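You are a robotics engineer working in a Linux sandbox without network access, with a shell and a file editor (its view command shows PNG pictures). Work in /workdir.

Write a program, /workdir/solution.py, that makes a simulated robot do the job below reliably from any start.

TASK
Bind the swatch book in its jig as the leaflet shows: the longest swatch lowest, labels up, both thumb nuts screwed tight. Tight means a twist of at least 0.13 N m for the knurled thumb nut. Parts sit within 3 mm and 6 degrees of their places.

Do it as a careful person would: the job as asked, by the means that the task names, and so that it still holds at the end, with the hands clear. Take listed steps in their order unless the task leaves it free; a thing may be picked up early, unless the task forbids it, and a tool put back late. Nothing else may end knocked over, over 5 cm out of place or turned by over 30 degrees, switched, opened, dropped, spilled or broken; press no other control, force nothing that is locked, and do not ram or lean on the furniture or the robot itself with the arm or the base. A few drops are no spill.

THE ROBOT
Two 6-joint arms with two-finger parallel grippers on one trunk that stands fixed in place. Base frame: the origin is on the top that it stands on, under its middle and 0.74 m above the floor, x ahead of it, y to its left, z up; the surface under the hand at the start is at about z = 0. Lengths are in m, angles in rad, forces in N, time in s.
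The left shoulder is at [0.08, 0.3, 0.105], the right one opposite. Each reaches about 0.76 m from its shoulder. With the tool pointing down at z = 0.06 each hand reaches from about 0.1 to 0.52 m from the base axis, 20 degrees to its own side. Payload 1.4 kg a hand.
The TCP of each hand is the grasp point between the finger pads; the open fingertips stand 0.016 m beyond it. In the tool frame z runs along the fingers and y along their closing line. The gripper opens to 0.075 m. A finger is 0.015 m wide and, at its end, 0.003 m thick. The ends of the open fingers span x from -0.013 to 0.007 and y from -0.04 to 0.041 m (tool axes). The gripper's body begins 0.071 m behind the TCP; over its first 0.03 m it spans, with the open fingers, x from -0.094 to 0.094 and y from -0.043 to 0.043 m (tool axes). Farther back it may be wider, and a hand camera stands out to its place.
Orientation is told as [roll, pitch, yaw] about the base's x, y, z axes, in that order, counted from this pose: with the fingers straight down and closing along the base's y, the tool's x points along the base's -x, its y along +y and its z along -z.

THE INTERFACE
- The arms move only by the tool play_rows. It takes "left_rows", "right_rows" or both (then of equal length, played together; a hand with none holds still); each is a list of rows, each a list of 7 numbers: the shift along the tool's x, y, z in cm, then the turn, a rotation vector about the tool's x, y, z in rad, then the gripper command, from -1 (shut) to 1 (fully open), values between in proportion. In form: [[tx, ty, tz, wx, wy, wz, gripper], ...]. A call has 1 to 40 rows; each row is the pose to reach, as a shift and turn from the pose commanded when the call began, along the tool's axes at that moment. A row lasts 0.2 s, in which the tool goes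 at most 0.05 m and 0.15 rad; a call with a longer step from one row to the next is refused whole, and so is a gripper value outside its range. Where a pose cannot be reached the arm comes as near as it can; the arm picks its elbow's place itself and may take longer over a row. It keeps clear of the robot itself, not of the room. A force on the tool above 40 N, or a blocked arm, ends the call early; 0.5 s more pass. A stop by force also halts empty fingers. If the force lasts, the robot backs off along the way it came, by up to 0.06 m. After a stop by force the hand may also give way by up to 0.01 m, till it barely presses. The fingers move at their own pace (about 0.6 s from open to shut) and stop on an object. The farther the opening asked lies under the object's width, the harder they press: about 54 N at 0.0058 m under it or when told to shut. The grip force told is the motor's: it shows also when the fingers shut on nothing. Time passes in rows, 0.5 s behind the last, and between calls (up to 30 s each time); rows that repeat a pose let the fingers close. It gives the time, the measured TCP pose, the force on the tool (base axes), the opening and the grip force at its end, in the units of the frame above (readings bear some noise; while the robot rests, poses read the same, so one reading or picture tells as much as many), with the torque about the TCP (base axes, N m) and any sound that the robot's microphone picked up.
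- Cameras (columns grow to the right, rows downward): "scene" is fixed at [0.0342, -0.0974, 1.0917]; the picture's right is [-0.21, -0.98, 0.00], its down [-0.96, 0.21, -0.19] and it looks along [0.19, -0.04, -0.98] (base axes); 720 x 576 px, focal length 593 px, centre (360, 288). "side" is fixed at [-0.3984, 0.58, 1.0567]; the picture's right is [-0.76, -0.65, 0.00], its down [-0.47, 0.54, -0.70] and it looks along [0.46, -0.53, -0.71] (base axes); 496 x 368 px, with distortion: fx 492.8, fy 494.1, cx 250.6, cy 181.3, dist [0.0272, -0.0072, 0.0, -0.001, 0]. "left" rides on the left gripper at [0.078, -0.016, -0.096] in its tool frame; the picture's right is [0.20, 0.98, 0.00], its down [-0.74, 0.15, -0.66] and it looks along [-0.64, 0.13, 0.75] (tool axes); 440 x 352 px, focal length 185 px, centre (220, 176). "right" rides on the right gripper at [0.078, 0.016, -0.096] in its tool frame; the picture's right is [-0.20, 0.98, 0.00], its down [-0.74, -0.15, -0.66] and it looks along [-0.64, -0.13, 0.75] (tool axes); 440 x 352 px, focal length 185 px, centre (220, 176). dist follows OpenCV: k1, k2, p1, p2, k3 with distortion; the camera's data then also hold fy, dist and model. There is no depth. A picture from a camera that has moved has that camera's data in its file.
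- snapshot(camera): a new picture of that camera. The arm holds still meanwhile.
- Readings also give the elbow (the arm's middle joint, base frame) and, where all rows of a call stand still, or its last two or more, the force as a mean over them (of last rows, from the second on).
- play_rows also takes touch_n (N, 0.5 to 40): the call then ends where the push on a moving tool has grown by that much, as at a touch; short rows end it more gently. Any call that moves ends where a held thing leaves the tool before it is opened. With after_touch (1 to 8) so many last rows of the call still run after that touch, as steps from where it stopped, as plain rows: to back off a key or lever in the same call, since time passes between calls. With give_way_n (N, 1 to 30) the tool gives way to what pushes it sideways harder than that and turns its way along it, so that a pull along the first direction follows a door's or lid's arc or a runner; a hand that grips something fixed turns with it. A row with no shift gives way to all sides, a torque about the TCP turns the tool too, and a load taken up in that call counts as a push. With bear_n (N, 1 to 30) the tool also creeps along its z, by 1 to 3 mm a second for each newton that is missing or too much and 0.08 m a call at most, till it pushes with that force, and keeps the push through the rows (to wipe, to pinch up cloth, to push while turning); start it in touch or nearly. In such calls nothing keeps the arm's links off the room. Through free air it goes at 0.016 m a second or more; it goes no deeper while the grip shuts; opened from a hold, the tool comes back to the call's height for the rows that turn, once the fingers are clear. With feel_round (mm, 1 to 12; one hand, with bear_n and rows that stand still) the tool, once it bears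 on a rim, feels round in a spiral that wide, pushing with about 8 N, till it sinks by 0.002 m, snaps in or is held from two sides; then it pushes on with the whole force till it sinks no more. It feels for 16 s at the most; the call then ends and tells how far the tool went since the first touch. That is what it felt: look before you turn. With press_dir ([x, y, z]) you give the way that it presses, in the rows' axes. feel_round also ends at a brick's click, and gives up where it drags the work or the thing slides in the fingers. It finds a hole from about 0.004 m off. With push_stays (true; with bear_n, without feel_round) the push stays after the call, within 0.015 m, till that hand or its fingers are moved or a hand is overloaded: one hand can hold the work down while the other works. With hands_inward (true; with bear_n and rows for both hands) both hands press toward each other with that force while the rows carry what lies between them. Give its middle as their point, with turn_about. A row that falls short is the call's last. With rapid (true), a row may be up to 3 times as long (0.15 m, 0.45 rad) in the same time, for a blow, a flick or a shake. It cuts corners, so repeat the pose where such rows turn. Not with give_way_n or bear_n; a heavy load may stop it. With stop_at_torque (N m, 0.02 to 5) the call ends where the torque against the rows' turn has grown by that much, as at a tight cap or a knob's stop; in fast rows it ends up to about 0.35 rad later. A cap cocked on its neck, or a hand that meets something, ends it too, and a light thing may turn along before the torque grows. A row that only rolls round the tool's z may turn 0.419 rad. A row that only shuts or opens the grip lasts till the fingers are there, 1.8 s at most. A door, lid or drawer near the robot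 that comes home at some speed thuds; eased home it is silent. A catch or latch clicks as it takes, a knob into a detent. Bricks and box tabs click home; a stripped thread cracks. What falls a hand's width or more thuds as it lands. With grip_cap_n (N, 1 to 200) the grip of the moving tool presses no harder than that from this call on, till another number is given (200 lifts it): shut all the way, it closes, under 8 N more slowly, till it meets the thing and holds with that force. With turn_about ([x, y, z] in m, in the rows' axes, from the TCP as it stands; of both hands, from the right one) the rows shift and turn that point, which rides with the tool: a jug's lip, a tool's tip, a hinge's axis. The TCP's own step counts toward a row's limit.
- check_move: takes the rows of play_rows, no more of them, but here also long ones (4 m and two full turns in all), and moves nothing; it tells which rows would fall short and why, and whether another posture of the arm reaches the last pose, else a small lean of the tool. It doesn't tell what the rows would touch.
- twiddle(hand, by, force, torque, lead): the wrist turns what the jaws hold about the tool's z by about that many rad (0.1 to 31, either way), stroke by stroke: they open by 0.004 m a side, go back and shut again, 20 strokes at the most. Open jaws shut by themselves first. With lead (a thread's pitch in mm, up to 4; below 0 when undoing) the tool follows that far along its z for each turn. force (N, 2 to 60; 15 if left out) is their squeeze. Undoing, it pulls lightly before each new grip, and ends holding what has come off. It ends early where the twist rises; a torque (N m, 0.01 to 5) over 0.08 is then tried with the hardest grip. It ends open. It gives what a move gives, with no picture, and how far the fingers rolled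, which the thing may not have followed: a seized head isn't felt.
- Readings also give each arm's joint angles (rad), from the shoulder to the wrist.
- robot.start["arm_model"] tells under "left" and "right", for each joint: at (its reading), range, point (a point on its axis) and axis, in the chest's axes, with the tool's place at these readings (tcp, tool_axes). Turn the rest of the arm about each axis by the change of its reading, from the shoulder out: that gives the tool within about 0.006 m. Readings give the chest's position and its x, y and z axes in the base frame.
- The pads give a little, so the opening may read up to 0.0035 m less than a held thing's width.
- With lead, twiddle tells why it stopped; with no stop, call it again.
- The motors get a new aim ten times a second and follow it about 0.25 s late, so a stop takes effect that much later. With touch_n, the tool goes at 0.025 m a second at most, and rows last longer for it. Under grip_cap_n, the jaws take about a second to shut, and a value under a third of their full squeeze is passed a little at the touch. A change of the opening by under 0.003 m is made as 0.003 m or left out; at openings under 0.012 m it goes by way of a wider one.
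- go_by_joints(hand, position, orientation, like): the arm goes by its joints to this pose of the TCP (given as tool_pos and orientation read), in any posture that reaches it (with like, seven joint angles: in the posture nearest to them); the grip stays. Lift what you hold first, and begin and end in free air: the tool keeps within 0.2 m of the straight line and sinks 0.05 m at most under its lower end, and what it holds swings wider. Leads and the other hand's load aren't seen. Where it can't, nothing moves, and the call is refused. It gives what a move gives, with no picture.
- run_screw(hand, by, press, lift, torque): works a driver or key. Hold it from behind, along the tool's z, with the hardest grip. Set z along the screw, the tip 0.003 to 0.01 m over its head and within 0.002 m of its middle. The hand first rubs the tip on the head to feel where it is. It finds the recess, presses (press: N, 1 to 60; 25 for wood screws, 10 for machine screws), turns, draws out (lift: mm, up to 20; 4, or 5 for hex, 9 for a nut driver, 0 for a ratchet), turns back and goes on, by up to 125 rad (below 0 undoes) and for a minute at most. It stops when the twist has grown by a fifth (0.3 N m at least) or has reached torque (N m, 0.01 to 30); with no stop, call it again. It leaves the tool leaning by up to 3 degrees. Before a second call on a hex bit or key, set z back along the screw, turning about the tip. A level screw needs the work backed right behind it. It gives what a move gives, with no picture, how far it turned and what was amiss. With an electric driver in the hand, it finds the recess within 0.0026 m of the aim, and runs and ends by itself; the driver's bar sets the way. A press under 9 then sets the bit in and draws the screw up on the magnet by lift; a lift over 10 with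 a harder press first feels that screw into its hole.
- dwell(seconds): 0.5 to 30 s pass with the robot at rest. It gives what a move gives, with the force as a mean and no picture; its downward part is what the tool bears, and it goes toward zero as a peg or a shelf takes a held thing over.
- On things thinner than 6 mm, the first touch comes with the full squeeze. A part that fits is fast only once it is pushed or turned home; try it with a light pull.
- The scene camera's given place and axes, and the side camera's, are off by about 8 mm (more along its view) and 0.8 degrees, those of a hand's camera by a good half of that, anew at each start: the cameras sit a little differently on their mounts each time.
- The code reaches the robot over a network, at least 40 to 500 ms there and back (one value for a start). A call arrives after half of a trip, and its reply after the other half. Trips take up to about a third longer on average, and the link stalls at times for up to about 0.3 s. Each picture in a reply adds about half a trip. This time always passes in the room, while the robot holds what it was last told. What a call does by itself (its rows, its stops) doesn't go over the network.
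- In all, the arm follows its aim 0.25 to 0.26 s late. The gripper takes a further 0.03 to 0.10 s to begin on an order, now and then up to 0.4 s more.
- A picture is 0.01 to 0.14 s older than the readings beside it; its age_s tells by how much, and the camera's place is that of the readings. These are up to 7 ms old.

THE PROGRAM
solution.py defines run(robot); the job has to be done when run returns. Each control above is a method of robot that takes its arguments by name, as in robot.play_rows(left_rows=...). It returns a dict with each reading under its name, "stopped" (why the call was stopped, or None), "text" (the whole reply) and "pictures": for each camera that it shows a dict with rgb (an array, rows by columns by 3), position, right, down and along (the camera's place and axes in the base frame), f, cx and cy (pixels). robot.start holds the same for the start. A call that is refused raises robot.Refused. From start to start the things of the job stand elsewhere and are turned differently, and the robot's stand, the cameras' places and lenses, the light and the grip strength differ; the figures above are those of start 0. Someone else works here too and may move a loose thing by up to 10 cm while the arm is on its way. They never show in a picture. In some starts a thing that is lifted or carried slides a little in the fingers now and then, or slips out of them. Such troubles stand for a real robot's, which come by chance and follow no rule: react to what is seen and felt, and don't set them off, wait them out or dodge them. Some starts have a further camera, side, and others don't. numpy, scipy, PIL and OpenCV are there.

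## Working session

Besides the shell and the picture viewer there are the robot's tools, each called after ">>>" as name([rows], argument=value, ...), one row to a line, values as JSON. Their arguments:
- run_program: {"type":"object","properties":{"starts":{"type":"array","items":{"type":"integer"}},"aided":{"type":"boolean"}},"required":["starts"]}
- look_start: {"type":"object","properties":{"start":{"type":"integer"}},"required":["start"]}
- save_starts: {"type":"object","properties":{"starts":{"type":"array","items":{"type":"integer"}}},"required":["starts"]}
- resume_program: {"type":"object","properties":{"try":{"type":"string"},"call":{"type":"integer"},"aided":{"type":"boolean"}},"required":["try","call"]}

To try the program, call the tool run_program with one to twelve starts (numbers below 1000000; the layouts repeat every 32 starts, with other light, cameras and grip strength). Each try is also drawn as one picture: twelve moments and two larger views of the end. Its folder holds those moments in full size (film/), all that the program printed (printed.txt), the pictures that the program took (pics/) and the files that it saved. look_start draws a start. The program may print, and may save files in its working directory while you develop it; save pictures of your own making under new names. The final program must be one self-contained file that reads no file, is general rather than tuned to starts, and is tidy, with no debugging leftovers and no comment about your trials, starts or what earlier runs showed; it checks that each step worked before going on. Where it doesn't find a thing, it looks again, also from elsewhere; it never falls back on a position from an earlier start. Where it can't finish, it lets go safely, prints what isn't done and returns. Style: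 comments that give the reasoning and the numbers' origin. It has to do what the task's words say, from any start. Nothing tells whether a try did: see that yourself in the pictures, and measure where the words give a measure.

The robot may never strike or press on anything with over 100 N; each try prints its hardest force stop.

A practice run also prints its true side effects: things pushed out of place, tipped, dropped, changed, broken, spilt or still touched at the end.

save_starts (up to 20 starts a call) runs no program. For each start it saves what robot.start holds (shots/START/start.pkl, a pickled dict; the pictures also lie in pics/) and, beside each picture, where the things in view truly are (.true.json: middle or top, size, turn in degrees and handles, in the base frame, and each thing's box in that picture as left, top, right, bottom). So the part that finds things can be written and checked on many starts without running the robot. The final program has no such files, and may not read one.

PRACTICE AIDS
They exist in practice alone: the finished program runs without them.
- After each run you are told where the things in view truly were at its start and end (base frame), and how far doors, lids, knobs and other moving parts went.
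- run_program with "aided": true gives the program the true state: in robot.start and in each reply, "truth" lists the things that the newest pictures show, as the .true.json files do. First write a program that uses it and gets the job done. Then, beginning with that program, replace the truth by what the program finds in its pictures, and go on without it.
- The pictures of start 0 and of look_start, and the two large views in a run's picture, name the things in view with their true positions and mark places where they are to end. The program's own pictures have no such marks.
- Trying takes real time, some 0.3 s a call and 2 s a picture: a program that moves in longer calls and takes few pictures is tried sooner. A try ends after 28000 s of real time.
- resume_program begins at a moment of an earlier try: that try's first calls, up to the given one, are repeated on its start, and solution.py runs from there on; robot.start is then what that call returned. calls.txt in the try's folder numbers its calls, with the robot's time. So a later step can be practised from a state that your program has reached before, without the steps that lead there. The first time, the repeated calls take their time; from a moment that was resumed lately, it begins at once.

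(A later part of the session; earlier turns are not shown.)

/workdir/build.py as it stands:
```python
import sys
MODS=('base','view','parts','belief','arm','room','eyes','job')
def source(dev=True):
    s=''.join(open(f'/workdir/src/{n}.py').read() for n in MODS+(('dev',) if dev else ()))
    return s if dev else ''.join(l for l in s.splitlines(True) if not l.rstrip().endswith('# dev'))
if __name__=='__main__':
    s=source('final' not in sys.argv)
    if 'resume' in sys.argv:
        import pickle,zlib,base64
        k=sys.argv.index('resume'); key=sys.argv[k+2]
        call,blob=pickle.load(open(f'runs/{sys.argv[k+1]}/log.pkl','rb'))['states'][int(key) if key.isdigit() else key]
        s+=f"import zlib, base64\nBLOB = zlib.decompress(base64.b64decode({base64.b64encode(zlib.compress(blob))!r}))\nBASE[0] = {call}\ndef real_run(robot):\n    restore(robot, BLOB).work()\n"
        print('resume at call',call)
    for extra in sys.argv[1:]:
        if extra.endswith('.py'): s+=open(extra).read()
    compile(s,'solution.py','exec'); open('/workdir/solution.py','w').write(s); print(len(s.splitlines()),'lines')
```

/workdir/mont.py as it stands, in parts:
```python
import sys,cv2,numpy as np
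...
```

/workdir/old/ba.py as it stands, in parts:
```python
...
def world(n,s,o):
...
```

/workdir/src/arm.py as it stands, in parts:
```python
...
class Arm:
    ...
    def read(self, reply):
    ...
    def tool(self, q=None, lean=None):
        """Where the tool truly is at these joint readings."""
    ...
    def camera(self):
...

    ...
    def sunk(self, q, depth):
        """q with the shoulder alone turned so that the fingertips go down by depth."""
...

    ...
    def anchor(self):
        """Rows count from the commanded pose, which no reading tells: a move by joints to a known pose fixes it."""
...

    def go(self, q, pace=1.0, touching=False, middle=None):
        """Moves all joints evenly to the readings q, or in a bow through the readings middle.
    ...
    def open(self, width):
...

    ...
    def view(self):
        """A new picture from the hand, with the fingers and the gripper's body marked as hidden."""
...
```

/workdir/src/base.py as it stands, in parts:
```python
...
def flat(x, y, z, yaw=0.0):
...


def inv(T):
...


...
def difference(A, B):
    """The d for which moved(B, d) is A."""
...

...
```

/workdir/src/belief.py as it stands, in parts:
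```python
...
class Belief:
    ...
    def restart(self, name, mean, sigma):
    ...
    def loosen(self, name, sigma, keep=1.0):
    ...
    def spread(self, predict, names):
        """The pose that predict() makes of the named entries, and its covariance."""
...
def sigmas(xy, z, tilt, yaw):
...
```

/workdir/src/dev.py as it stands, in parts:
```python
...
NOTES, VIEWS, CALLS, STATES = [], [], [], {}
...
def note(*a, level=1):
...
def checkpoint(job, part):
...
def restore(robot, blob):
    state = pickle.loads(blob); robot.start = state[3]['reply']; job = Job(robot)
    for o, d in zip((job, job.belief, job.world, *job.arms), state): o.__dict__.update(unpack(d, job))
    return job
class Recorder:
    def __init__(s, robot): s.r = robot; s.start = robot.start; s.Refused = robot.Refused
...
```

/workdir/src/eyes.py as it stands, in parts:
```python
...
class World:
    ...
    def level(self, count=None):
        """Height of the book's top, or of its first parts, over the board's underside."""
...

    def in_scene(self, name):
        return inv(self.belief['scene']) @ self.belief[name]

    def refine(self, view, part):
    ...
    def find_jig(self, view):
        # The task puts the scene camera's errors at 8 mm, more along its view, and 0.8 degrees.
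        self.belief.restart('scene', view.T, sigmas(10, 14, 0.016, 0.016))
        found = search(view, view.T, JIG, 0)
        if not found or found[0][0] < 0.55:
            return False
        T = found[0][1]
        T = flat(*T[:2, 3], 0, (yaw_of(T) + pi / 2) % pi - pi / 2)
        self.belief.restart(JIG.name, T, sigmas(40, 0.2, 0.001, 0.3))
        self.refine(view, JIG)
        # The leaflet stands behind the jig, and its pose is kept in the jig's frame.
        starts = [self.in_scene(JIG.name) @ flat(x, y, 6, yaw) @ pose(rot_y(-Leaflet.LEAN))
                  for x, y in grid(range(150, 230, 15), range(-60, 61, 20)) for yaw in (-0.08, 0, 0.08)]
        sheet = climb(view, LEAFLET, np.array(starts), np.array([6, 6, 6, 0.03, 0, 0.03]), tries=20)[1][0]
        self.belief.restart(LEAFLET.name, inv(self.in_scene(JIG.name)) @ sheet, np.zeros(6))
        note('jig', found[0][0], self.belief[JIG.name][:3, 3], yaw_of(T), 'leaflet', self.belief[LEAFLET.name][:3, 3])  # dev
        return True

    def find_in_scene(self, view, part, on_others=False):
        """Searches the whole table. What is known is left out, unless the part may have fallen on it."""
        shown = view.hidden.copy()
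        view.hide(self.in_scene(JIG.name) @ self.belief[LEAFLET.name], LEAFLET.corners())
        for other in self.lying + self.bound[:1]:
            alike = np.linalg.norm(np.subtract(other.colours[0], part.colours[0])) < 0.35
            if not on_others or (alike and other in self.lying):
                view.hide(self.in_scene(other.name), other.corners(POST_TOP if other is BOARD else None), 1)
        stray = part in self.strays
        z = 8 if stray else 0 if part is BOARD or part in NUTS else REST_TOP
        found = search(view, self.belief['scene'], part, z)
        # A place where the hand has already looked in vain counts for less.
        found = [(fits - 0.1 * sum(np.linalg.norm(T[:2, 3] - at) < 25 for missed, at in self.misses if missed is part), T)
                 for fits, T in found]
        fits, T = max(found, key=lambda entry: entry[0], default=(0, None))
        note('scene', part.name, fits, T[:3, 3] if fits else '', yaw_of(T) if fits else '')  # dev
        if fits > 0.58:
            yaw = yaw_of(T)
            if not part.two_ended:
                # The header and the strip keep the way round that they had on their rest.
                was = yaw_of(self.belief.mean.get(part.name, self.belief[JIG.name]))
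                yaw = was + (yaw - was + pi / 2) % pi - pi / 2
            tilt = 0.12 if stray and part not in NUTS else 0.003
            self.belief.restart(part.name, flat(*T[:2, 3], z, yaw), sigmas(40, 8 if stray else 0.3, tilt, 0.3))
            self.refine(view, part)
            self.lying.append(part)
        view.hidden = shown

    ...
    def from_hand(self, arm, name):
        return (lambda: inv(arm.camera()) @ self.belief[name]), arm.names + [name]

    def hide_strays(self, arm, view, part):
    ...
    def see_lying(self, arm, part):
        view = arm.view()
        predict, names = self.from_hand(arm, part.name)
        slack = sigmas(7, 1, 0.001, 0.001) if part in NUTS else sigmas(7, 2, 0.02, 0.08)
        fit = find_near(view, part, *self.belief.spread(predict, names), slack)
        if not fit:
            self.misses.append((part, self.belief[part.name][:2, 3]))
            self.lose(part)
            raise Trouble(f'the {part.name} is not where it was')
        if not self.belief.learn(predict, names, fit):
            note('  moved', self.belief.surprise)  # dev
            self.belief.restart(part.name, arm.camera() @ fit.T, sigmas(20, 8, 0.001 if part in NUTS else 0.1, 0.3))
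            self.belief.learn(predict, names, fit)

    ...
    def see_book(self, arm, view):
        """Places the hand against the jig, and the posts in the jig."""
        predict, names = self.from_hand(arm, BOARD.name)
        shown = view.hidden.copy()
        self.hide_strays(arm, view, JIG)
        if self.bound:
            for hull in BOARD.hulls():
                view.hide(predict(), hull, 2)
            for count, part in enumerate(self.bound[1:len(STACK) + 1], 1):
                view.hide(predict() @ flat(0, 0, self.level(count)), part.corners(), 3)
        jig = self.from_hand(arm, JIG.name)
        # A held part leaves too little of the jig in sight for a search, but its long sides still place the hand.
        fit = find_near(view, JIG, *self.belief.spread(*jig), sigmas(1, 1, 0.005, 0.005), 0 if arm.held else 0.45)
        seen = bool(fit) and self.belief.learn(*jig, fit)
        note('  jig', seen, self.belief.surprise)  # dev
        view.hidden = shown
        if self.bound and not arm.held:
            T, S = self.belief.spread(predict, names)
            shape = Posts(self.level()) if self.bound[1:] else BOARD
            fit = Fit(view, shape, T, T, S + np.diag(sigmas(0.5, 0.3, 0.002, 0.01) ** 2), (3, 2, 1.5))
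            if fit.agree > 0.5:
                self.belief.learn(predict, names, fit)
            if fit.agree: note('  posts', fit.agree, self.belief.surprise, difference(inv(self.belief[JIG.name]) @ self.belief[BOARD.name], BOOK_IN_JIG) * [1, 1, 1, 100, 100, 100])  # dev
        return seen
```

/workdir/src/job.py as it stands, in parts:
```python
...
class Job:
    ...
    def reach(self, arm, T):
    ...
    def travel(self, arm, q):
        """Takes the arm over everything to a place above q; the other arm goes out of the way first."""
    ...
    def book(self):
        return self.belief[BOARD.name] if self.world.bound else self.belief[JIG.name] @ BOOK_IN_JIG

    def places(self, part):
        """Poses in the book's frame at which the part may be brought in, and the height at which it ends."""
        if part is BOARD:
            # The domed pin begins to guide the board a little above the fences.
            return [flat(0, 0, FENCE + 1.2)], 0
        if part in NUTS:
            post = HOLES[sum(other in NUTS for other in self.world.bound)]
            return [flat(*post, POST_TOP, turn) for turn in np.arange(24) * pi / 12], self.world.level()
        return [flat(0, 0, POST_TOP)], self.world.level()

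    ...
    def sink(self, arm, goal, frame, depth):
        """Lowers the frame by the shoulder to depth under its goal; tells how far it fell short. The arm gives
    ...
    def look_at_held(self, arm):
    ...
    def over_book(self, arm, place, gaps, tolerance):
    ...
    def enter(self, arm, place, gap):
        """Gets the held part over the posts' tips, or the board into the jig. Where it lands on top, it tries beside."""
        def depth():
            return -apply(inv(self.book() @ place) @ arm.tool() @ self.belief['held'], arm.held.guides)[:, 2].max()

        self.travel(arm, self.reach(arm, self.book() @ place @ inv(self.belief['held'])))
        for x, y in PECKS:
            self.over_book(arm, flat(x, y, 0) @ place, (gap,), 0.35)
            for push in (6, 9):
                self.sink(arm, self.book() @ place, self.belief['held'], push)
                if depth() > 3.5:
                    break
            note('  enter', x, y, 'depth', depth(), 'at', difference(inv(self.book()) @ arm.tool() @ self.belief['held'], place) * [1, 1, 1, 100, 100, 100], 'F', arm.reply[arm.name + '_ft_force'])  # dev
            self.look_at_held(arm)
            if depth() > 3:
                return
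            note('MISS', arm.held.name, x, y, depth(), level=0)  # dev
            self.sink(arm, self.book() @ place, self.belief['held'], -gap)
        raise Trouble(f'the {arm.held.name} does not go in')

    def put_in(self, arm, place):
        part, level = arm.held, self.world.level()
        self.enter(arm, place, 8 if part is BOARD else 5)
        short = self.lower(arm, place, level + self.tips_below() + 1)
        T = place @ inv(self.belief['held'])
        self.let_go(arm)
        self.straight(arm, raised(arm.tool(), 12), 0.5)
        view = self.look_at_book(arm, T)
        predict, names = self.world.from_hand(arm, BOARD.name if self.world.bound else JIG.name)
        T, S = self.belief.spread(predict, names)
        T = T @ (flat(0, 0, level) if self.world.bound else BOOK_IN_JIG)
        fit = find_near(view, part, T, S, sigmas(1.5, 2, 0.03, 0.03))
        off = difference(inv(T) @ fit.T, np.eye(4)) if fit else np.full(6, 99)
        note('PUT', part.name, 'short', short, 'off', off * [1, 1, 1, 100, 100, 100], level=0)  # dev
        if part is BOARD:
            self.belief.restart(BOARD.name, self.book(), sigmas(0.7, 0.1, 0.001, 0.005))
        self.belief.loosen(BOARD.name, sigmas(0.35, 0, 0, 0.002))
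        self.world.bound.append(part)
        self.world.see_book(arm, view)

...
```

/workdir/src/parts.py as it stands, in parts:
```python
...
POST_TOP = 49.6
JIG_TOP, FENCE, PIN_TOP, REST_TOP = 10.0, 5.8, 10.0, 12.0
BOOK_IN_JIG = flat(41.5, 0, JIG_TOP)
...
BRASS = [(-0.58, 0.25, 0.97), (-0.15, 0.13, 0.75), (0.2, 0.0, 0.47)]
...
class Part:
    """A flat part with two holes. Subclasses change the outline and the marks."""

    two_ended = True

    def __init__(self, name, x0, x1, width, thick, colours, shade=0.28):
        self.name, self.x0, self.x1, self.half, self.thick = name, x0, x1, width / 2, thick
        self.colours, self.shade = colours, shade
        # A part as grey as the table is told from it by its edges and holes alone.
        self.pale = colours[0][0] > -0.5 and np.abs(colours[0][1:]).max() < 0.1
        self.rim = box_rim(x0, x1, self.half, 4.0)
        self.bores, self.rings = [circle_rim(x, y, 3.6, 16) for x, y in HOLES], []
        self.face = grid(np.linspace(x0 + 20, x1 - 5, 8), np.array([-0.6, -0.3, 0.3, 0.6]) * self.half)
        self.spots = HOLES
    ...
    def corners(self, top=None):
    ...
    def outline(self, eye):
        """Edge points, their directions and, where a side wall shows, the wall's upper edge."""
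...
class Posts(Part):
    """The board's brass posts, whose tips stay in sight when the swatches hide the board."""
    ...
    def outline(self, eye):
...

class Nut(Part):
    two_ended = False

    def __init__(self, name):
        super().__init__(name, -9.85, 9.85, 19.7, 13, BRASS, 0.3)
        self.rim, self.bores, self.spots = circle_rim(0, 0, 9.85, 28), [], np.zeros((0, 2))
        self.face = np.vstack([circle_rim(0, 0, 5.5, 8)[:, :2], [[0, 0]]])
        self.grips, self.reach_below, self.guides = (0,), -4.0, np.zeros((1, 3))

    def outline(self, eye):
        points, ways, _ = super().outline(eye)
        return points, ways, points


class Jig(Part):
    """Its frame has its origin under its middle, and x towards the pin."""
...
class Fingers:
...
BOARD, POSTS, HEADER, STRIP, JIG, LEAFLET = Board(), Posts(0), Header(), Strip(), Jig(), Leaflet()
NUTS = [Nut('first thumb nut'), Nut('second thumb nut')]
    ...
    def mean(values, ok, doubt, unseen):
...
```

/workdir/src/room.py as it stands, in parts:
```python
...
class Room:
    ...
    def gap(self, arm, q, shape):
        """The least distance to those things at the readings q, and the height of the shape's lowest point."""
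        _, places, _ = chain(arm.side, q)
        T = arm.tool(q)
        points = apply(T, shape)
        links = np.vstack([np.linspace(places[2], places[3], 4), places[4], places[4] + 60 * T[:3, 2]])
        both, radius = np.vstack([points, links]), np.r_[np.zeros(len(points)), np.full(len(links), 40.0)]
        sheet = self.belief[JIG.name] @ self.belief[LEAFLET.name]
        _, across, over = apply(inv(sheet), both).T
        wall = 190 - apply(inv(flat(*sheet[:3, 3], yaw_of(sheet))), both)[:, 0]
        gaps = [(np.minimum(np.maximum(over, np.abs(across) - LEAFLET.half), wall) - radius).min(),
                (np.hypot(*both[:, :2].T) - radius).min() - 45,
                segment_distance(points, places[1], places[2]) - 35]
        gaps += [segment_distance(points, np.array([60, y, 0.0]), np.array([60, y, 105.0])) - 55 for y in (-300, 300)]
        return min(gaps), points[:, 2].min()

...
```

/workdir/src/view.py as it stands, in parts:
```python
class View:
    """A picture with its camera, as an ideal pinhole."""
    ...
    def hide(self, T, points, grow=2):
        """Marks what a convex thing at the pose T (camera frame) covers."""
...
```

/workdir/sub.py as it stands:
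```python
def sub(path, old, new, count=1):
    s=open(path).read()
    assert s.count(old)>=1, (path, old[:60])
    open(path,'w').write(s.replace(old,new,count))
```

```bash
cd /workdir; for s in 33 59 50 36 37 42; do echo "== $s"; grep '^0 ' runs/014_start$s/notes.txt | cut -c1-150; done
```

```text
== 33
0 11 PICK back board left cost 0.10 G -40.0 -0.00 flip False spot 
0 41 MISS back board 0 0 0.91
0 54 MISS back board 1.40 0 -2.7
0 69 PUT back board short 1.02 off [99 99 99 9900 9900 9900]
0 69 PICK black swatch right cost 0.10 G 0.00 -0.00 flip False spot 
0 105 PUT black swatch short 3.1 off [99 99 99 9900 9900 9900]
0 105 PICK blue swatch left cost 0.50 G -2.1 -10.0 flip False spot 
0 142 MISS blue swatch 0 0 1.63
0 150 MISS blue swatch 1.40 0 1.75
0 159 MISS blue swatch -1.40 0 0.98
0 170 MISS blue swatch 0.70 1.20 1.60
0 182 MISS blue swatch -0.70 -1.20 0.92
0 197 PUT blue swatch short -0.25 off [-1.77 1.74 -0.03 0.01 0.92 -0.20]
0 197 PICK green swatch left cost 0.36 G -2.1 -10.0 flip False spot 
0 228 PUT green swatch short -1.28 off [-0.81 -1.07 0.96 0.10 0.57 -0.86]
0 228 PICK red swatch right cost 0.10 G 0.00 -0.00 flip False spot 
0 269 PUT red swatch short 0.45 off [-0.67 0.79 -0.33 -0.32 1.42 -0.00]
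0 269 PICK orange swatch left cost 0.47 G -2.1 -10.0 flip False spot 
0 286 TROUBLE the left arm was stopped: out of reach
0 286 PICK orange swatch left cost 0.86 G -2.1 -10.0 flip False spot 
0 293 TROUBLE the left arm was stopped: out of reach
0 293 PICK orange swatch left cost 1.36 G -2.1 -10.0 flip False spot 
0 300 TROUBLE the left arm was stopped: out of reach
0 300 PICK orange swatch left cost 1.86 G -2.1 -10.0 flip False spot 
0 307 TROUBLE the left arm was stopped: out of reach
0 307 PICK orange swatch left cost 2.4 G -2.1 -10.0 flip False spot 
0 314 TROUBLE the left arm was stopped: out of reach
0 314 PICK orange swatch left cost 2.9 G -2.1 -10.0 flip False spot 
0 321 TROUBLE the left arm was stopped: out of reach
0 327 PICK orange swatch left cost 3.0 G 0.00 -0.00 flip False spot [340.0 80.0 -0.79]
0 349 PICK orange swatch right cost 0.10 G 0.00 -0.00 flip False spot 
0 386 PUT orange swatch short -1.00 off [-1.06 -0.96 1.08 -1.04 2.5 -0.50]
0 386 PICK yellow swatch right cost 0.00 G 0.00 -0.00 flip False spot 
0 418 PUT yellow swatch short -0.10 off [-0.49 -1.09 0.05 -0.22 1.05 0.25]
0 418 PICK pink swatch right cost 0.02 G 0.00 -0.00 flip False spot 
0 448 PUT pink swatch short -0.30 off [0.46 -0.39 -1.17 -0.36 1.12 0.39]
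0 448 PICK white swatch right cost 0.02 G 0.00 -0.00 flip False spot 
0 470 MISS white swatch 0 0 1.81
0 487 PUT white swatch short -1.71 off [0.11 -1.12 -0.82 -0.74 1.43 -0.22]
0 487 PICK header card right cost 0.02 G 0.00 -0.00 flip False spot 
0 511 PUT header card short -3.6 off [-0.99 -0.94 -0.75 0.08 1.47 0.17]
0 511 PICK binding strip right cost 0.02 G 0.00 -0.00 flip False spot 
0 532 MISS binding strip 0 0 1.67
0 547 MISS binding strip 1.40 0 0.56
0 565 PUT binding strip short 1.39 off [-0.12 0.45 -1.35 -0.37 -0.63 0.35]
0 565 PICK first thumb nut right cost 0.05 G 0.00 -0.00 flip False spot 
0 589 TROUBLE the first thumb nut is not to be seen in the fingers
0 596 PICK first thumb nut right cost 0.16 G 0.00 -0.00 flip False spot 
0 612 TROUBLE the first thumb nut is not to be seen in the fingers
0 619 PICK first thumb nut right cost 0.16 G 0.00 -0.00 flip False spot 
0 636 TROUBLE the first thumb nut is not to be seen in the fingers
0 643 PICK first thumb nut right cost 0.16 G 0.00 -0.00 flip False spot 
0 657 TROUBLE the first thumb nut is not to be seen in the fingers
0 664 PICK first thumb nut right cost 0.16 G 0.00 -0.00 flip False spot 
0 673 TROUBLE the first thumb nut is not where it was
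0 679 PICK first thumb nut right cost 0.16 G 0.00 -0.00 flip True spot 
0 695 TROUBLE the first thumb nut is not to be seen in the fingers
0 702 PICK first thumb nut right cost 0.16 G 0.00 -0.00 flip True spot 
0 714 TROUBLE the first thumb nut is not to be seen in the fingers
0 721 PICK first thumb nut right cost 0.15 G 0.00 -0.00 flip False spot 
0 733 TROUBLE the first thumb nut is not to be seen in the fingers
== 59
0 11 PICK back board left cost 0.10 G -40.0 -0.00 flip False spot 
0 50 PUT back board short 0.30 off [99 99 99 9900 9900 9900]
0 50 PICK black swatch left cost 0.00 G 0.00 -0.00 flip False spot 
0 96 PUT black swatch short -0.71 off [-3.6 -0.67 7.0 1.21 7.0 1.39]
0 96 PICK blue swatch left cost 0.00 G 0.00 -0.00 flip False spot 
0 125 MISS blue swatch 0 0 1.32
0 139 PUT blue swatch short 0.61 off [-1.63 -0.90 3.6 0.71 5.2 0.98]
0 139 PICK green swatch left cost 0.00 G 0.00 -0.00 flip False spot 
0 165 PUT green swatch short 0.12 off [-0.12 -0.28 0.19 -0.68 0.26 -0.26]
0 165 PICK red swatch left cost 0.00 G 0.00 -0.00 flip False spot 
0 190 PUT red swatch short -0.16 off [-0.44 -0.39 -0.27 -1.14 0.12 -0.70]
0 190 PICK orange swatch left cost 0.00 G 0.00 -0.00 flip False spot 
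0 218 PUT orange swatch short 0.37 off [-0.09 -0.57 0.05 -0.80 -0.40 -1.43]
0 218 PICK yellow swatch left cost 0.57 G 0.00 -0.00 flip False spot 
0 247 PUT yellow swatch short -1.64 off [-1.52 -2.2 0.05 -0.20 0.23 -1.64]
0 247 PICK pink swatch left cost 0.00 G 0.00 -0.00 flip False spot 
0 270 MISS pink swatch 0 0 2.4
0 276 MISS pink swatch 1.40 0 2.1
0 290 MISS pink swatch -1.40 0 2.3
0 301 MISS pink swatch 0.70 1.20 1.33
0 312 MISS pink swatch -0.70 -1.20 2.3
0 325 MISS pink swatch -0.70 1.20 1.82
0 342 PUT pink swatch short -1.03 off [-0.69 -0.22 -0.78 0.61 1.30 -0.47]
0 342 PICK white swatch left cost 0.24 G -2.1 -10.0 flip False spot 
0 385 PUT white swatch short -0.78 off [-0.57 0.83 -0.07 -0.50 -0.09 -0.03]
0 385 PICK header card left cost 0.00 G 0.00 -0.00 flip False spot 
0 431 PUT header card short -1.74 off [0.92 0.71 -0.67 -0.14 0.79 0.08]
0 431 PICK binding strip left cost 0.00 G 0.00 -0.00 flip False spot 
0 458 PUT binding strip short -1.05 off [0.10 0.54 -1.08 2.0 -1.53 -0.59]
0 462 PICK first thumb nut right cost 3.1 G 0.00 -0.00 flip False spot [400.0 40.0 -1.05]
0 469 TROUBLE the first thumb nut is not where it was
0 476 PICK first thumb nut right cost 3.1 G 0.00 -0.00 flip False spot [400.0 40.0 1.83]
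0 492 TROUBLE the first thumb nut is not to be seen in the fingers
0 500 PICK first thumb nut right cost 3.1 G 0.00 -0.00 flip False spot [400.0 40.0 -2.1]
0 509 TROUBLE the first thumb nut is not where it was
0 516 PICK first thumb nut right cost 3.1 G 0.00 -0.00 flip False spot [400.0 60.0 -2.6]
0 525 TROUBLE the first thumb nut is not where it was
0 531 PICK first thumb nut left cost 0.12 G 0.00 -0.00 flip False spot 
0 541 TROUBLE the first thumb nut is not where it was
0 546 PICK first thumb nut right cost 3.1 G 0.00 -0.00 flip True spot [400.0 60.0 3.1]
0 555 TROUBLE the first thumb nut is not where it was
0 571 TROUBLE the first thumb nut is nowhere to be seen
0 588 TROUBLE the first thumb nut is nowhere to be seen
== 50
0 12 PICK white swatch right cost 0.10 G 0.00 -0.00 flip False spot [420.0 -80.0 0.00]
0 39 PICK back board right cost 0.97 G -44.1 -20.0 flip False spot 
0 72 TROUBLE the back board is not to be seen in the fingers
0 79 PICK back board right cost 0.10 G -40.0 -0.00 flip False spot 
0 131 MISS back board 0 0 -1.47
0 142 MISS back board 1.40 0 0.61
0 158 PUT back board short -0.36 off [99 99 99 9900 9900 9900]
0 158 PICK black swatch right cost 0.00 G 0.00 -0.00 flip False spot 
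0 193 PUT black swatch short 0.19 off [-3.2 -1.57 2.2 -0.01 3.4 -0.96]
0 193 PICK blue swatch right cost 0.00 G 0.00 -0.00 flip False spot 
0 220 PUT blue swatch short -0.71 off [-1.68 -0.17 1.42 -0.50 1.78 -0.23]
0 220 PICK green swatch right cost 0.24 G -2.1 -10.0 flip False spot 
0 258 PUT green swatch short -0.55 off [0.71 0.40 0.19 -0.18 0.30 -0.26]
0 258 PICK red swatch right cost 0.00 G 0.00 -0.00 flip False spot 
0 295 PUT red swatch short -1.29 off [-2.00 1.18 2.2 -0.39 1.76 -0.28]
0 295 PICK orange swatch right cost 0.00 G 0.00 -0.00 flip False spot 
0 323 PUT orange swatch short -0.07 off [-1.02 -0.38 -0.02 0.29 -0.14 -0.24]
0 323 PICK yellow swatch right cost 0.00 G 0.00 -0.00 flip False spot 
0 351 PUT yellow swatch short 0.68 off [-0.03 -0.03 -0.23 0.25 -0.58 0.01]
0 351 PICK pink swatch right cost 0.00 G 0.00 -0.00 flip False spot 
0 377 PUT pink swatch short -1.34 off [0.25 -0.03 -0.88 -0.50 0.02 -0.05]
0 377 PICK white swatch right cost 0.24 G -2.1 -10.0 flip False spot 
0 411 PUT white swatch short 0.96 off [0.49 0.69 -0.68 0.08 -0.48 0.70]
0 411 PICK header card right cost 0.00 G 0.00 -0.00 flip False spot 
0 443 PUT header card short -0.91 off [-0.62 -0.34 -0.47 -0.21 0.81 0.18]
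0 443 PICK binding strip right cost 0.00 G 0.00 -0.00 flip False spot 
0 476 MISS binding strip 0 0 1.54
0 487 PUT binding strip short 1.63 off [0.46 -0.30 -2.2 0.40 2.6 -0.13]
0 487 PICK first thumb nut right cost 0.02 G 0.00 -0.00 flip False spot 
0 505 TROUBLE the first thumb nut is not to be seen in the fingers
0 512 PICK first thumb nut right cost 0.12 G 0.00 -0.00 flip False spot 
0 525 CRASH Traceback (most recent call last):
== 36
0 11 PICK back board left cost 0.10 G -40.0 -0.00 flip False spot 
0 41 MISS back board 0 0 0.08
0 54 PUT back board short 0.71 off [99 99 99 9900 9900 9900]
0 54 PICK black swatch right cost 0.31 G 0.00 -0.00 flip False spot 
0 93 MISS black swatch 0 0 1.32
0 112 MISS black swatch 1.40 0 1.24
0 124 MISS black swatch -1.40 0 1.29
0 133 MISS black swatch 0.70 1.20 1.41
0 143 MISS black swatch -0.70 -1.20 1.37
0 155 MISS black swatch -0.70 1.20 1.55
0 170 MISS black swatch 0.70 -1.20 1.49
0 183 MISS black swatch 2.7 0 1.23
0 192 MISS black swatch -2.7 0 1.23
0 193 TROUBLE the black swatch does not go in
0 200 TROUBLE the black swatch is out of reach
0 201 TROUBLE the black swatch is out of reach
0 202 TROUBLE the black swatch is out of reach
0 203 TROUBLE the black swatch is out of reach
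0 204 TROUBLE the black swatch is out of reach
0 205 TROUBLE the black swatch is out of reach
0 206 TROUBLE the black swatch is out of reach
== 37
0 11 PICK back board right cost 1.07 G -44.1 -20.0 flip False spot 
0 23 TROUBLE the right arm cannot take up the pose
0 23 PICK back board left cost 1.53 G -17.9 10.0 flip False spot 
0 60 MISS back board 0 0 1.03
0 70 TROUBLE the back board is not to be seen in the fingers
0 77 PICK back board left cost 0.10 G -40.0 -0.00 flip False spot 
0 109 MISS back board 0 0 0.22
0 121 TROUBLE the back board is not to be seen in the fingers
0 128 PICK back board right cost 0.10 G -40.0 -0.00 flip False spot 
0 140 TROUBLE the back board is not where it was
0 146 PICK back board left cost 0.34 G -42.1 -10.0 flip False spot 
0 164 TROUBLE the back board is not where it was
0 180 TROUBLE the back board is nowhere to be seen
0 197 TROUBLE the back board is nowhere to be seen
0 214 TROUBLE the back board is nowhere to be seen
== 42
0 12 PICK white swatch left cost 0.10 G 0.00 -0.00 flip False spot [400.0 240.0 -1.57]
0 41 PICK back board left cost 0.00 G -40.0 -0.00 flip False spot 
0 74 TROUBLE the back board is not to be seen in the fingers
0 81 PICK back board left cost 0.34 G -42.1 -10.0 flip False spot 
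0 93 TROUBLE the back board is not where it was
0 99 PICK back board left cost 0.34 G -37.9 10.0 flip False spot 
0 111 TROUBLE the back board is not where it was
0 116 PICK back board left cost 3.1 G -40.0 -0.00 flip True spot [400.0 400.0 -1.31]
0 131 TROUBLE the back board is not to be seen in the fingers
0 139 PICK back board left cost 3.2 G -37.9 10.0 flip True spot [400.0 420.0 -1.31]
0 148 TROUBLE the back board is not where it was
0 154 PICK back board right cost 0.34 G -42.1 -10.0 flip False spot 
0 166 TROUBLE the back board is not where it was
0 182 TROUBLE the back board is nowhere to be seen
```

View /workdir/start0/pics/000_scene.png

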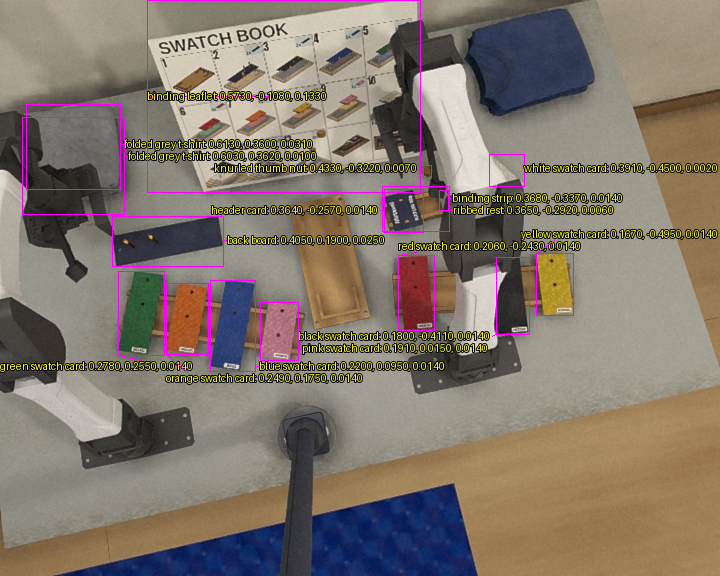

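```bash
cd /workdir; awk '$2>=565 && $2<=590' runs/014_start33/notes.txt | grep -v '^2' | cut -c1-170; awk '$2>=487' runs/014_start50/notes.txt | grep -v '^2' | cut -c1-170 | head -50; python - <<'E'
import pickle
L=pickle.load(open('runs/014_start33/log.pkl','rb'))
print([i+1 for i,c in enumerate(L['calls']) if c[0]=='snapshot' and 560<i<592])
L=pickle.load(open('runs/014_start50/log.pkl','rb'))
print([i+1 for i,c in enumerate(L['calls']) if c[0]=='snapshot' and 484<i])
E
```

```text
1 565   find binding strip score 0.85 0.85 agree 0.55 0.59 off [-0.12 0.45 -1.35 -0.37 -0.63 0.35]
0 565 PUT binding strip short 1.39 off [-0.12 0.45 -1.35 -0.37 -0.63 0.35]
1 565   find jig score 0.68 0.68 agree 1.00 1.00 off [0.40 -0.22 -0.00 0.11 0.09 -0.01]
1 565   jig True 1.39
1 565   posts 0.47 1.39 [0.56 -0.42 -0.16 0.06 -0.27 -0.90]
0 565 PICK first thumb nut right cost 0.05 G 0.00 -0.00 flip False spot 
1 568   find jig score 0.75 0.74 agree 0.90 0.90 off [0.45 -1.27 0.16 0.18 0.33 -0.11]
1 568   jig True 17.5
1 568   posts 0.67 1.75 [0.71 -0.49 -0.17 0.05 -0.28 -0.87]
1 570   find jig score 0.75 0.75 agree 0.91 0.91 off [-0.18 0.12 0.51 -0.04 -0.02 -0.10]
1 570   jig True 3.0
1 570   posts 0.62 2.7 [0.87 -0.44 -0.17 0.05 -0.28 -0.88]
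1 573   find first thumb nut score 0.84 0.82 agree 0.95 0.95 off [0.61 -0.60 -0.07 -0.00 -0.01 0.27]
1 575   find first thumb nut score 0.82 0.80 agree 1.00 1.00 off [0.92 -0.55 -0.28 -0.00 0.04 10.8]
1 577   find first thumb nut score 0.69 0.61 agree 1.00 1.00 off [-0.08 0.33 -0.43 -0.01 0.06 10.2]
1 577   trim [-0.80 -3.1] h 21.9
1 578   trim [0.96 -0.11] h 22.2
1 579   find first thumb nut score 0.70 0.63 agree 1.00 1.00 off [-0.38 -0.90 -0.81 0.03 0.04 0.74]
1 579   trim [1.27 0.21] h 22.2
1 580   trim [1.28 0.19] h 22.3
1 581   trim [-0.99 0.69] h 22.5
1 582   find first thumb nut score 0.70 0.62 agree 1.00 0.25 off [1.46 0.13 -0.78 0.04 0.00 -1.47]
1 582   trim [-1.76 0.34] h 22.4
1 583   trim [0.98 -1.29] h 22.1
1 584   trim [-0.21 -0.55] h 22.3
1 585   find first thumb nut score 0.65 0.56 agree 1.00 0.28 off [0.47 0.14 -0.61 0.04 -0.02 0.13]
1 587   down, short -1.60
1 588   shut 18.9 25.1
1 589   find first thumb nut score 0.55 0.28 agree 1.00 0.50 off [0.21 -0.39 -1.21 0.30 0.33 0.00]
1 589   find first thumb nut score 0.57 0.27 agree 1.00 0.31 off [0.01 -0.83 -1.86 0.79 7.1 -0.03]
1 589   held [-0.42 0.00 18.1] [0.95 -0.77 -104.7] 6.5
0 589 TROUBLE the first thumb nut is not to be seen in the fingers
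1 487   find binding strip score 0.85 0.84 agree 0.63 0.71 off [0.46 -0.30 -2.2 0.40 2.6 -0.13]
0 487 PUT binding strip short 1.63 off [0.46 -0.30 -2.2 0.40 2.6 -0.13]
1 487   find jig score 0.72 0.68 agree 1.00 1.00 off [0.30 0.59 0.33 0.17 0.22 -0.17]
1 487   jig True 5.7
1 487   posts 0.77 3.5 [0.35 0.89 -0.44 0.06 0.15 -0.37]
0 487 PICK first thumb nut right cost 0.02 G 0.00 -0.00 flip False spot 
1 490   find jig score 0.69 0.69 agree 1.00 1.00 off [0.00 -0.84 0.21 -0.01 -0.09 -0.19]
1 490   jig True 8.3
1 490   posts 0.63 3.3 [0.17 1.05 -0.41 0.06 0.15 -0.41]
1 492   find jig score 0.68 0.67 agree 1.00 0.99 off [0.18 0.02 0.07 0.01 -0.13 -0.22]
1 492   jig True 1.04
1 492   posts 0.74 3.4 [0.16 1.18 -0.39 0.06 0.16 -0.36]
1 495   find first thumb nut score 0.83 0.82 agree 0.77 0.87 off [0.38 0.58 0.07 0.03 0.03 -7.7]
1 497   find first thumb nut score 0.83 0.83 agree 0.82 0.76 off [-0.84 0.18 -0.19 0.03 0.05 6.3]
1 499   find first thumb nut score 0.73 0.69 agree 0.76 0.77 off [-0.01 0.64 -0.68 0.01 -0.01 -0.38]
1 499   trim [-0.40 -1.23] h 21.1
1 500   trim [-0.73 0.36] h 20.6
1 501   find first thumb nut score 0.67 0.59 agree 0.81 0.77 off [0.81 0.17 -1.20 0.01 -0.02 -0.66]
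1 501   trim [-0.99 0.45] h 20.7
1 503   down, short 5.5
1 504   shut 18.4 24.3
1 505   find first thumb nut score 0.51 0.18 agree 0.06 0.92 off [-0.22 -1.79 -2.5 0.25 -1.00 -0.00]
1 505   find first thumb nut score 0.52 0.48 agree 0.27 0.32 off [-1.47 -0.84 -17.8 0.71 20.7 -0.09]
1 505   held [1.20 -0.00 24.7] [4.1 -4.6 104.7] 5.8
0 505 TROUBLE the first thumb nut is not to be seen in the fingers
1 512 scene first thumb nut 0.78 [252.6 -266.0 8.0] -0.00
0 512 PICK first thumb nut right cost 0.12 G 0.00 -0.00 flip False spot 
1 517   find first thumb nut score 0.81 0.79 agree 0.89 0.89 off [2.5 1.29 -8.1 -0.03 0.01 -5.1]
1 519   find first thumb nut score 0.81 0.81 agree 0.70 0.74 off [-0.10 -0.36 -0.42 -0.01 -0.00 3.8]
1 521   find first thumb nut score 0.79 0.78 agree 0.76 0.71 off [0.78 -0.29 0.38 0.00 0.01 3.6]
1 521   trim [1.03 -0.09] h 19.5
1 523   down, short 5.9
1 524   shut 18.4 22.5
1 525   find first thumb nut score 0.50 0.46 agree 0.27 0.60 off [3.8 -1.53 8.7 0.35 0.63 0.02]
1 525   slid 100.3
1 525   held [-4.5 -0.07 21.0] [2.5 1.01 -52.4] 12.0
0 525 CRASH Traceback (most recent call last):
    try: real_run(Recorder(robot))
    (self.screw if part in NUTS else self.put_in)(arm, place)
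    raise SystemError('nut')
SystemError: nut
[565, 568, 570, 573, 575, 577, 579, 582, 585, 589]
[487, 490, 492, 495, 497, 499, 501, 505, 512, 517, 519, 521, 525]
```

```bash
cd /workdir; python vw.py 014_start33 570 577 589 z3 "c(120,320,60,250)" n3 raw; cp v/a.png v/b.png; python vw.py 014_start50 492 501 505 z3 "c(120,320,60,250)" n3 raw; python - <<'E'
import cv2,numpy as np
cv2.imwrite('v/a.png',np.vstack([cv2.imread('v/b.png'),cv2.imread('v/a.png')]))
E
```

```text
(no output)
```

View /workdir/v/a.png

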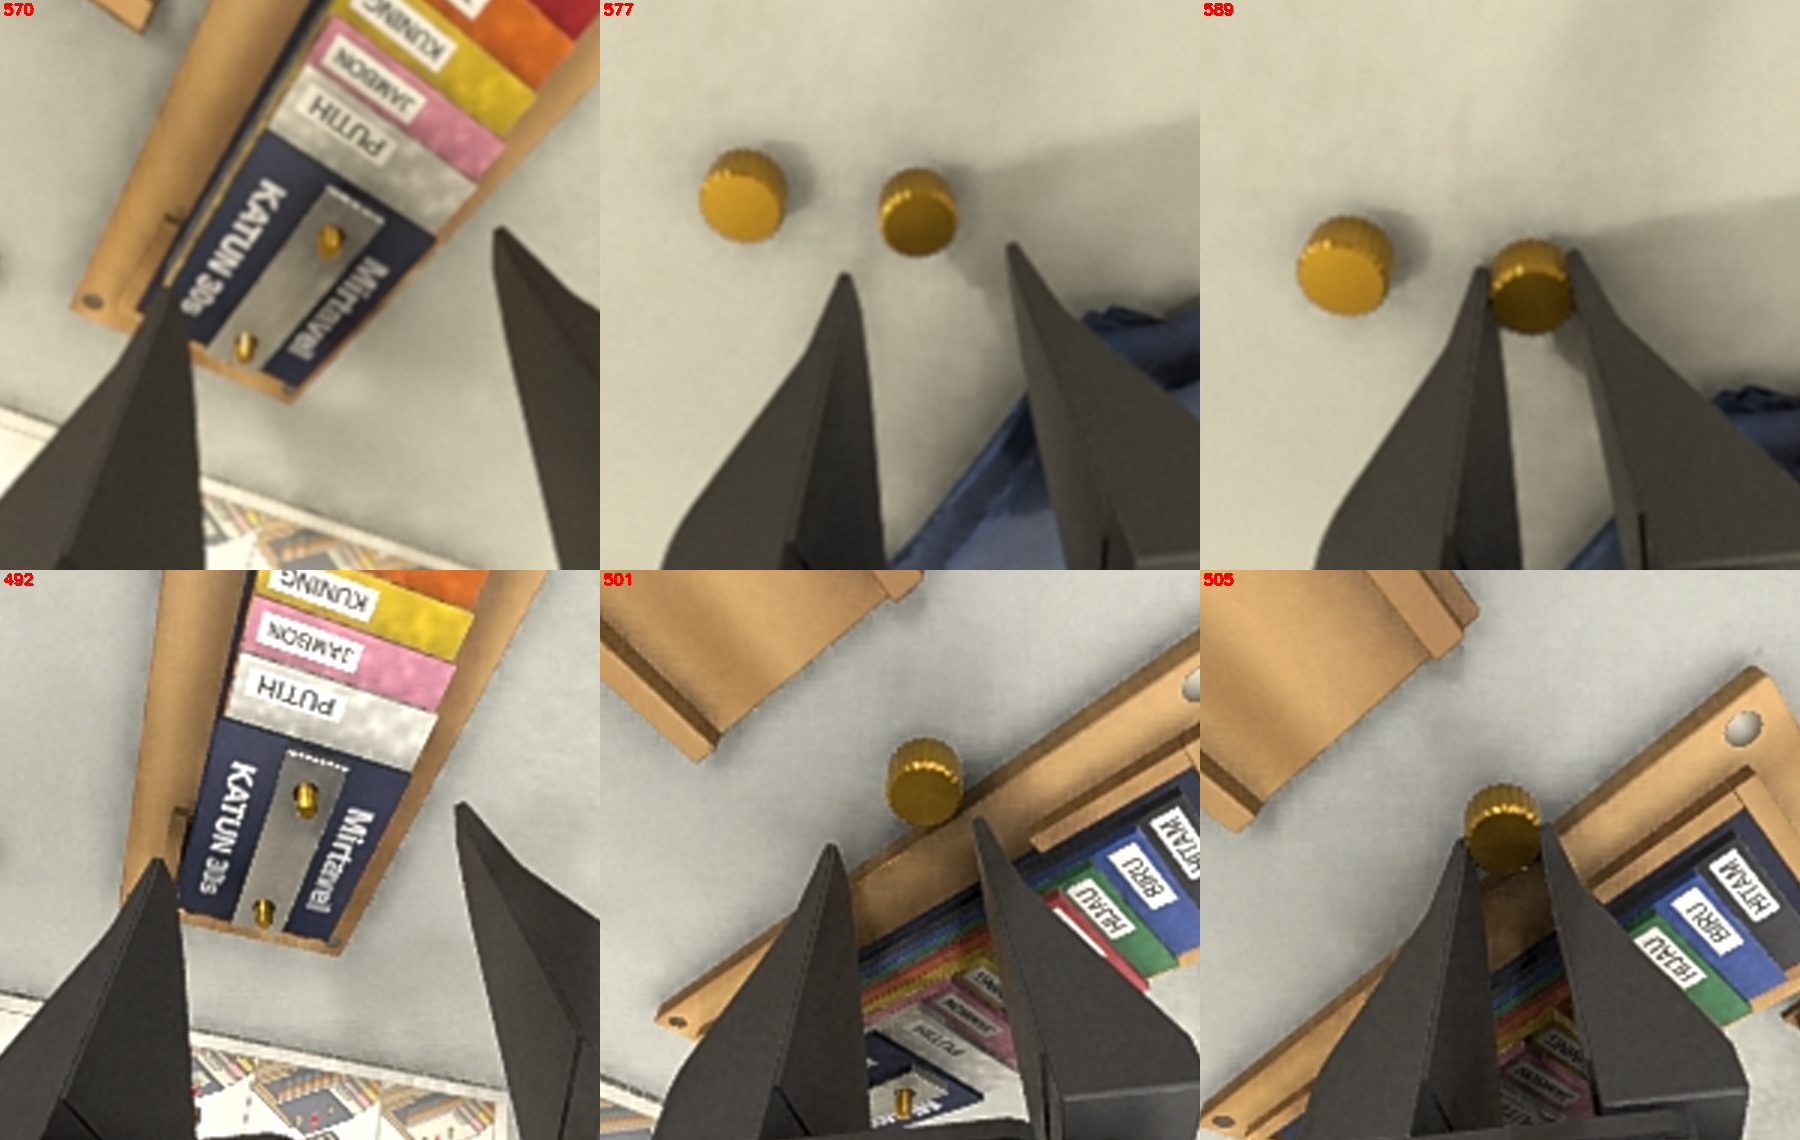

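```bash
cd /workdir; cat t_held.py | head -30; cat > t_nutcol.py <<'E'
import build,pickle,glob,os
exec(build.source())
def pics(d):
    L=pickle.load(open(d+'/log.pkl','rb'))
    fs=sorted((f for f in glob.glob(d+'/pics/*.png') if not os.path.basename(f).startswith('000')),key=lambda f:int(os.path.basename(f).split('_')[0]))
    return L,dict(zip([i+1 for i,c in enumerate(L['calls']) if c[0]=='snapshot'][::-1],fs[::-1]))
if __name__=='__main__':
  for d,c,pts in [('014_start33',589,[(231,160),(231,145),(168,153),(168,138)]),('014_start33',577,[(226,135),(226,121)]),('014_start50',505,[(221,152),(221,136)]),('014_start50',501,[(228,135),(228,120)])]:
    L,P=pics('runs/'+d); p=dict(next(iter(L['calls'][c-1][2]['pictures'].values()))); p['rgb']=cv2.imread(P[c])[...,::-1]
    v=View(p,[])
    for x,y in pts: print(d,c,x,y,v.tints[y-2:y+3,x-2:x+3].mean((0,1)).round(2),v.rgb[y,x])
E
python t_nutcol.py
```

```text
"""held-part fits offline: the same grasp seen over different backgrounds"""
import pickle,build,sys,glob,os
exec(build.source())
np.set_printoptions(precision=2,suppress=True,linewidth=200)
def pics(d):
    L=pickle.load(open(d+'/log.pkl','rb'))
    fs=sorted((f for f in glob.glob(d+'/pics/*.png') if not os.path.basename(f).startswith('000')),key=lambda f:int(os.path.basename(f).split('_')[0]))
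    idx=[i+1 for i,c in enumerate(L['calls']) if c[0]=='snapshot']
    out={}
    for i,f in zip(idx[::-1],fs[::-1]):
        (n,p),=L['calls'][i-1][2]['pictures'].items(); out[i]=(n,dict(p,rgb=cv2.imread(f)[...,::-1]))
    return L,out
if __name__=='__main__':
  parts={p.name:p for p in STACK+[BOARD]}
  for CLUTTER in (0,):
    tot=[]
    for s in (33,36,59):
        L,P=pics(f'runs/012_start{s}'); V=dict(L['views'])
        picks=[(n,t) for l,n,t in L['notes'] if t.startswith('PICK')]+[(10**6,'')]
        for (a,t),(b,_) in zip(picks,picks[1:]):
            part=next((p for n,p in parts.items() if n in t),None)
            sh=[n for l,n,t in L['notes'] if t.startswith('  shut') and a<n<b]; en=[n for l,n,t in L['notes'] if ('enter' in t or 'board short' in t) and a<n<=b]
            if not sh or not en or part is None: continue
            Ts=[]
            for c in [c for c in P if sh[0]<c<en[0]-1]:
                n,p=P[c]; v=View(p,[]); side=1 if n=='left' else -1
                tr=[t for t in V[c] if t[0]==type(part).__name__]
                if not tr: continue
                tr=max(tr,key=lambda t:t[2].mean())
                K=np.array([[v.focal[0],0,v.centre[0]],[0,v.focal[1],v.centre[1]],[0,0,1]])
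014_start33 589 231 160 [-1.32  0.23  0.93] [72. 52.  9.]
014_start33 589 231 145 [-0.8   0.22  0.78] [127.  94.  30.]
014_start33 589 168 153 [-0.55  0.24  0.96] [179. 131.  35.]
014_start33 589 168 138 [-0.69  0.23  0.77] [145. 108.  37.]
014_start33 577 226 135 [-1.03  0.24  0.92] [103.  74.  17.]
014_start33 577 226 121 [-0.78  0.23  0.73] [128.  96.  33.]
014_start50 505 221 152 [-1.49  0.25  0.88] [54. 37.  7.]
014_start50 505 221 136 [-0.76  0.22  0.76] [118.  91.  33.]
014_start50 501 228 135 [-1.01  0.26  0.91] [105.  75.  21.]
014_start50 501 228 120 [-0.83  0.22  0.77] [121.  95.  36.]
```

```bash
cd /workdir; python - <<'E'
from sub import sub
P,Y,J,D='src/parts.py','src/eyes.py','src/job.py','src/dev.py'
sub(P,"""        super().__init__(name, -9.85, 9.85, 19.7, 13, BRASS, 0.3)
""","""        # Under the hand its bright top mirrors the black gripper and turns brown.
        super().__init__(name, -9.85, 9.85, 19.7, 13, BRASS + [(-1.2, 0.24, 0.9)], 0.3)
""")
sub(P,"""        points, ways, _ = super().outline(eye)
        return points, ways, points
""","""        points, ways, _ = super().outline(eye)
        # Both rims are chamfered.
        points[:, 2] = np.clip(points[:, 2], 0.7, self.thick - 0.7)
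        return points, ways, points
""")
sub(P,"""    two_ended = True

    def __init__(self, name, x0""","""    two_ended, spin = True, 1.0

    def __init__(self, name, x0""")
sub(P,"""class Nut(Part):
    two_ended = False
""","""class Nut(Part):
    # No picture tells how it is turned, so that angle is kept fixed.
    two_ended, spin = False, 0.001
""")
sub(Y,"""    def in_scene(self, name):
        return inv(self.belief['scene']) @ self.belief[name]
""","""    def where(self, name):
        \"\"\"The book's and the leaflet's poses are kept in the jig's frame, so that they follow when that is corrected.\"\"\"
        return self.belief[JIG.name] @ self.belief[name] if name in ('book', LEAFLET.name) else self.belief[name]

    def in_scene(self, name):
        return inv(self.belief['scene']) @ self.where(name)
""")
sub(Y,"""        self.refine(view, JIG)
""","""        self.refine(view, JIG)
        self.belief.restart('book', BOOK_IN_JIG, np.zeros(6))
""")
sub(Y,"""        view.hide(self.in_scene(JIG.name) @ self.belief[LEAFLET.name], LEAFLET.corners())
        for other in self.lying + self.bound[:1]:
            alike = np.linalg.norm(np.subtract(other.colours[0], part.colours[0])) < 0.35
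            if not on_others or (alike and other in self.lying):
                view.hide(self.in_scene(other.name), other.corners(POST_TOP if other is BOARD else None), 1)
        stray = part in self.strays
        z = 8 if stray else 0 if part is BOARD or part in NUTS else REST_TOP
""","""        view.hide(self.in_scene(LEAFLET.name), LEAFLET.corners())
        for other in self.lying:
            if not on_others or np.linalg.norm(np.subtract(other.colours[0], part.colours[0])) < 0.35:
                view.hide(self.in_scene(other.name), other.corners(POST_TOP if other is BOARD else None), 1)
        if self.bound and not on_others:
            view.hide(self.in_scene('book'), BOARD.corners(POST_TOP), 1)
        stray = part in self.strays
        z = 0 if part in NUTS else 8 if stray else 0 if part is BOARD else REST_TOP
""")
sub(Y,"sigmas(40, 8 if stray else 0.3, tilt, 0.3))","sigmas(40, 8 if stray else 0.3, tilt, 0.3 * part.spin))")
sub(Y,"""        return (lambda: inv(arm.camera()) @ self.belief[name]), arm.names + [name]
""","""        return (lambda: inv(arm.camera()) @ self.where(name)), arm.names + [name] + [JIG.name] * (name == 'book')
""")
sub(Y,"sigmas(20, 8, 0.001 if part in NUTS else 0.1, 0.3))","sigmas(20, 8, 0.1 * part.spin, 0.3 * part.spin))")
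sub(Y,"predict, names = self.from_hand(arm, BOARD.name)","predict, names = self.from_hand(arm, 'book')")
sub(Y,"shape = Posts(self.level()) if self.bound[1:] else BOARD","shape = Posts(self.level())")
sub(Y,"difference(inv(self.belief[JIG.name]) @ self.belief[BOARD.name], BOOK_IN_JIG)","difference(self.belief['book'], BOOK_IN_JIG)")
sub('src/room.py',"sheet = self.belief[JIG.name] @ self.belief[LEAFLET.name]","sheet = self.belief[JIG.name] @ self.belief[LEAFLET.name]")
sub(J,"return self.belief[BOARD.name] if self.world.bound else self.belief[JIG.name] @ BOOK_IN_JIG","return self.world.where('book')")
sub(J,"""        predict, names = self.world.from_hand(arm, BOARD.name if self.world.bound else JIG.name)
        T, S = self.belief.spread(predict, names)
        T = T @ (flat(0, 0, level) if self.world.bound else BOOK_IN_JIG)
""","""        T, S = self.belief.spread(*self.world.from_hand(arm, 'book'))
        T = T @ flat(0, 0, level)
""")
sub(J,"""        if part is BOARD:
            self.belief.restart(BOARD.name, self.book(), sigmas(0.7, 0.1, 0.001, 0.005))
        self.belief.loosen(BOARD.name, sigmas(0.35, 0, 0, 0.002))
""","""        self.belief.restart('book', BOOK_IN_JIG, sigmas(0.6, 0.1, 0.0005, 0.004))
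""")
sub(J,"""            for push in (6, 9):
                self.sink(arm, self.book() @ place, self.belief['held'], push)
                if depth() > 3.5:
                    break
""","""            for push in (7, 10):
                self.sink(arm, self.book() @ place, self.belief['held'], push)
                if depth() > 4.2:
                    break
""")
sub(J,"            if depth() > 3:\n","            if depth() > 4:\n")
sub(D,"    return job\n","    if 'book' not in job.belief.mean: job.belief.restart('book', BOOK_IN_JIG, sigmas(0.6, 0.1, 0.0005, 0.004))\n    return job\n")
E
cat > x_nut.py <<'E'
def say(arm, job, place, tag):
    r = arm.reply
    note('NUT', tag, 'at', difference(inv(job.book()) @ arm.tool() @ job.belief['held'], place) * [1, 1, 1, 100, 100, 100], 'F', r[arm.name + '_ft_force'], 'M', r[arm.name + '_wrist_torque'], 'open', arm.opening, 'q', arm.q, level=0)
    note('TEXT', r['text'][:700].replace('\n', ' | '), level=1)
def screw(self, arm, place):
    self.travel(arm, self.reach(arm, self.book() @ place @ inv(self.belief['held'])))
    self.over_book(arm, place, (6,), 0.35)
    say(arm, self, place, 'over')
    checkpoint(self, 'over'); STATES['place'] = place
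    for push in (2, 4, 7, 10):
        self.sink(arm, self.book() @ place, self.belief['held'], push)
        say(arm, self, place, f'push {push}')
    self.look_at_held(arm)
    checkpoint(self, 'on')
    for k in range(3):
        arm.read(self.robot.twiddle(hand=arm.name, by=6.3 if k == 0 else 31, force=15, torque=0.16, lead=0.8))
        say(arm, self, place, 'twiddle')
        note('TEXT', arm.reply['text'], level=0)
        arm.view()
    arm.anchor(); arm.grip = 0.0; arm.held = None
    arm.go(arm.sunk(arm.q, -20), 0.5); arm.view()
    raise SystemError('end')
Job.screw = screw
E
python build.py resume 014_start33 11 x_nut.py
```

```text
resume at call 565
1679 lines
```

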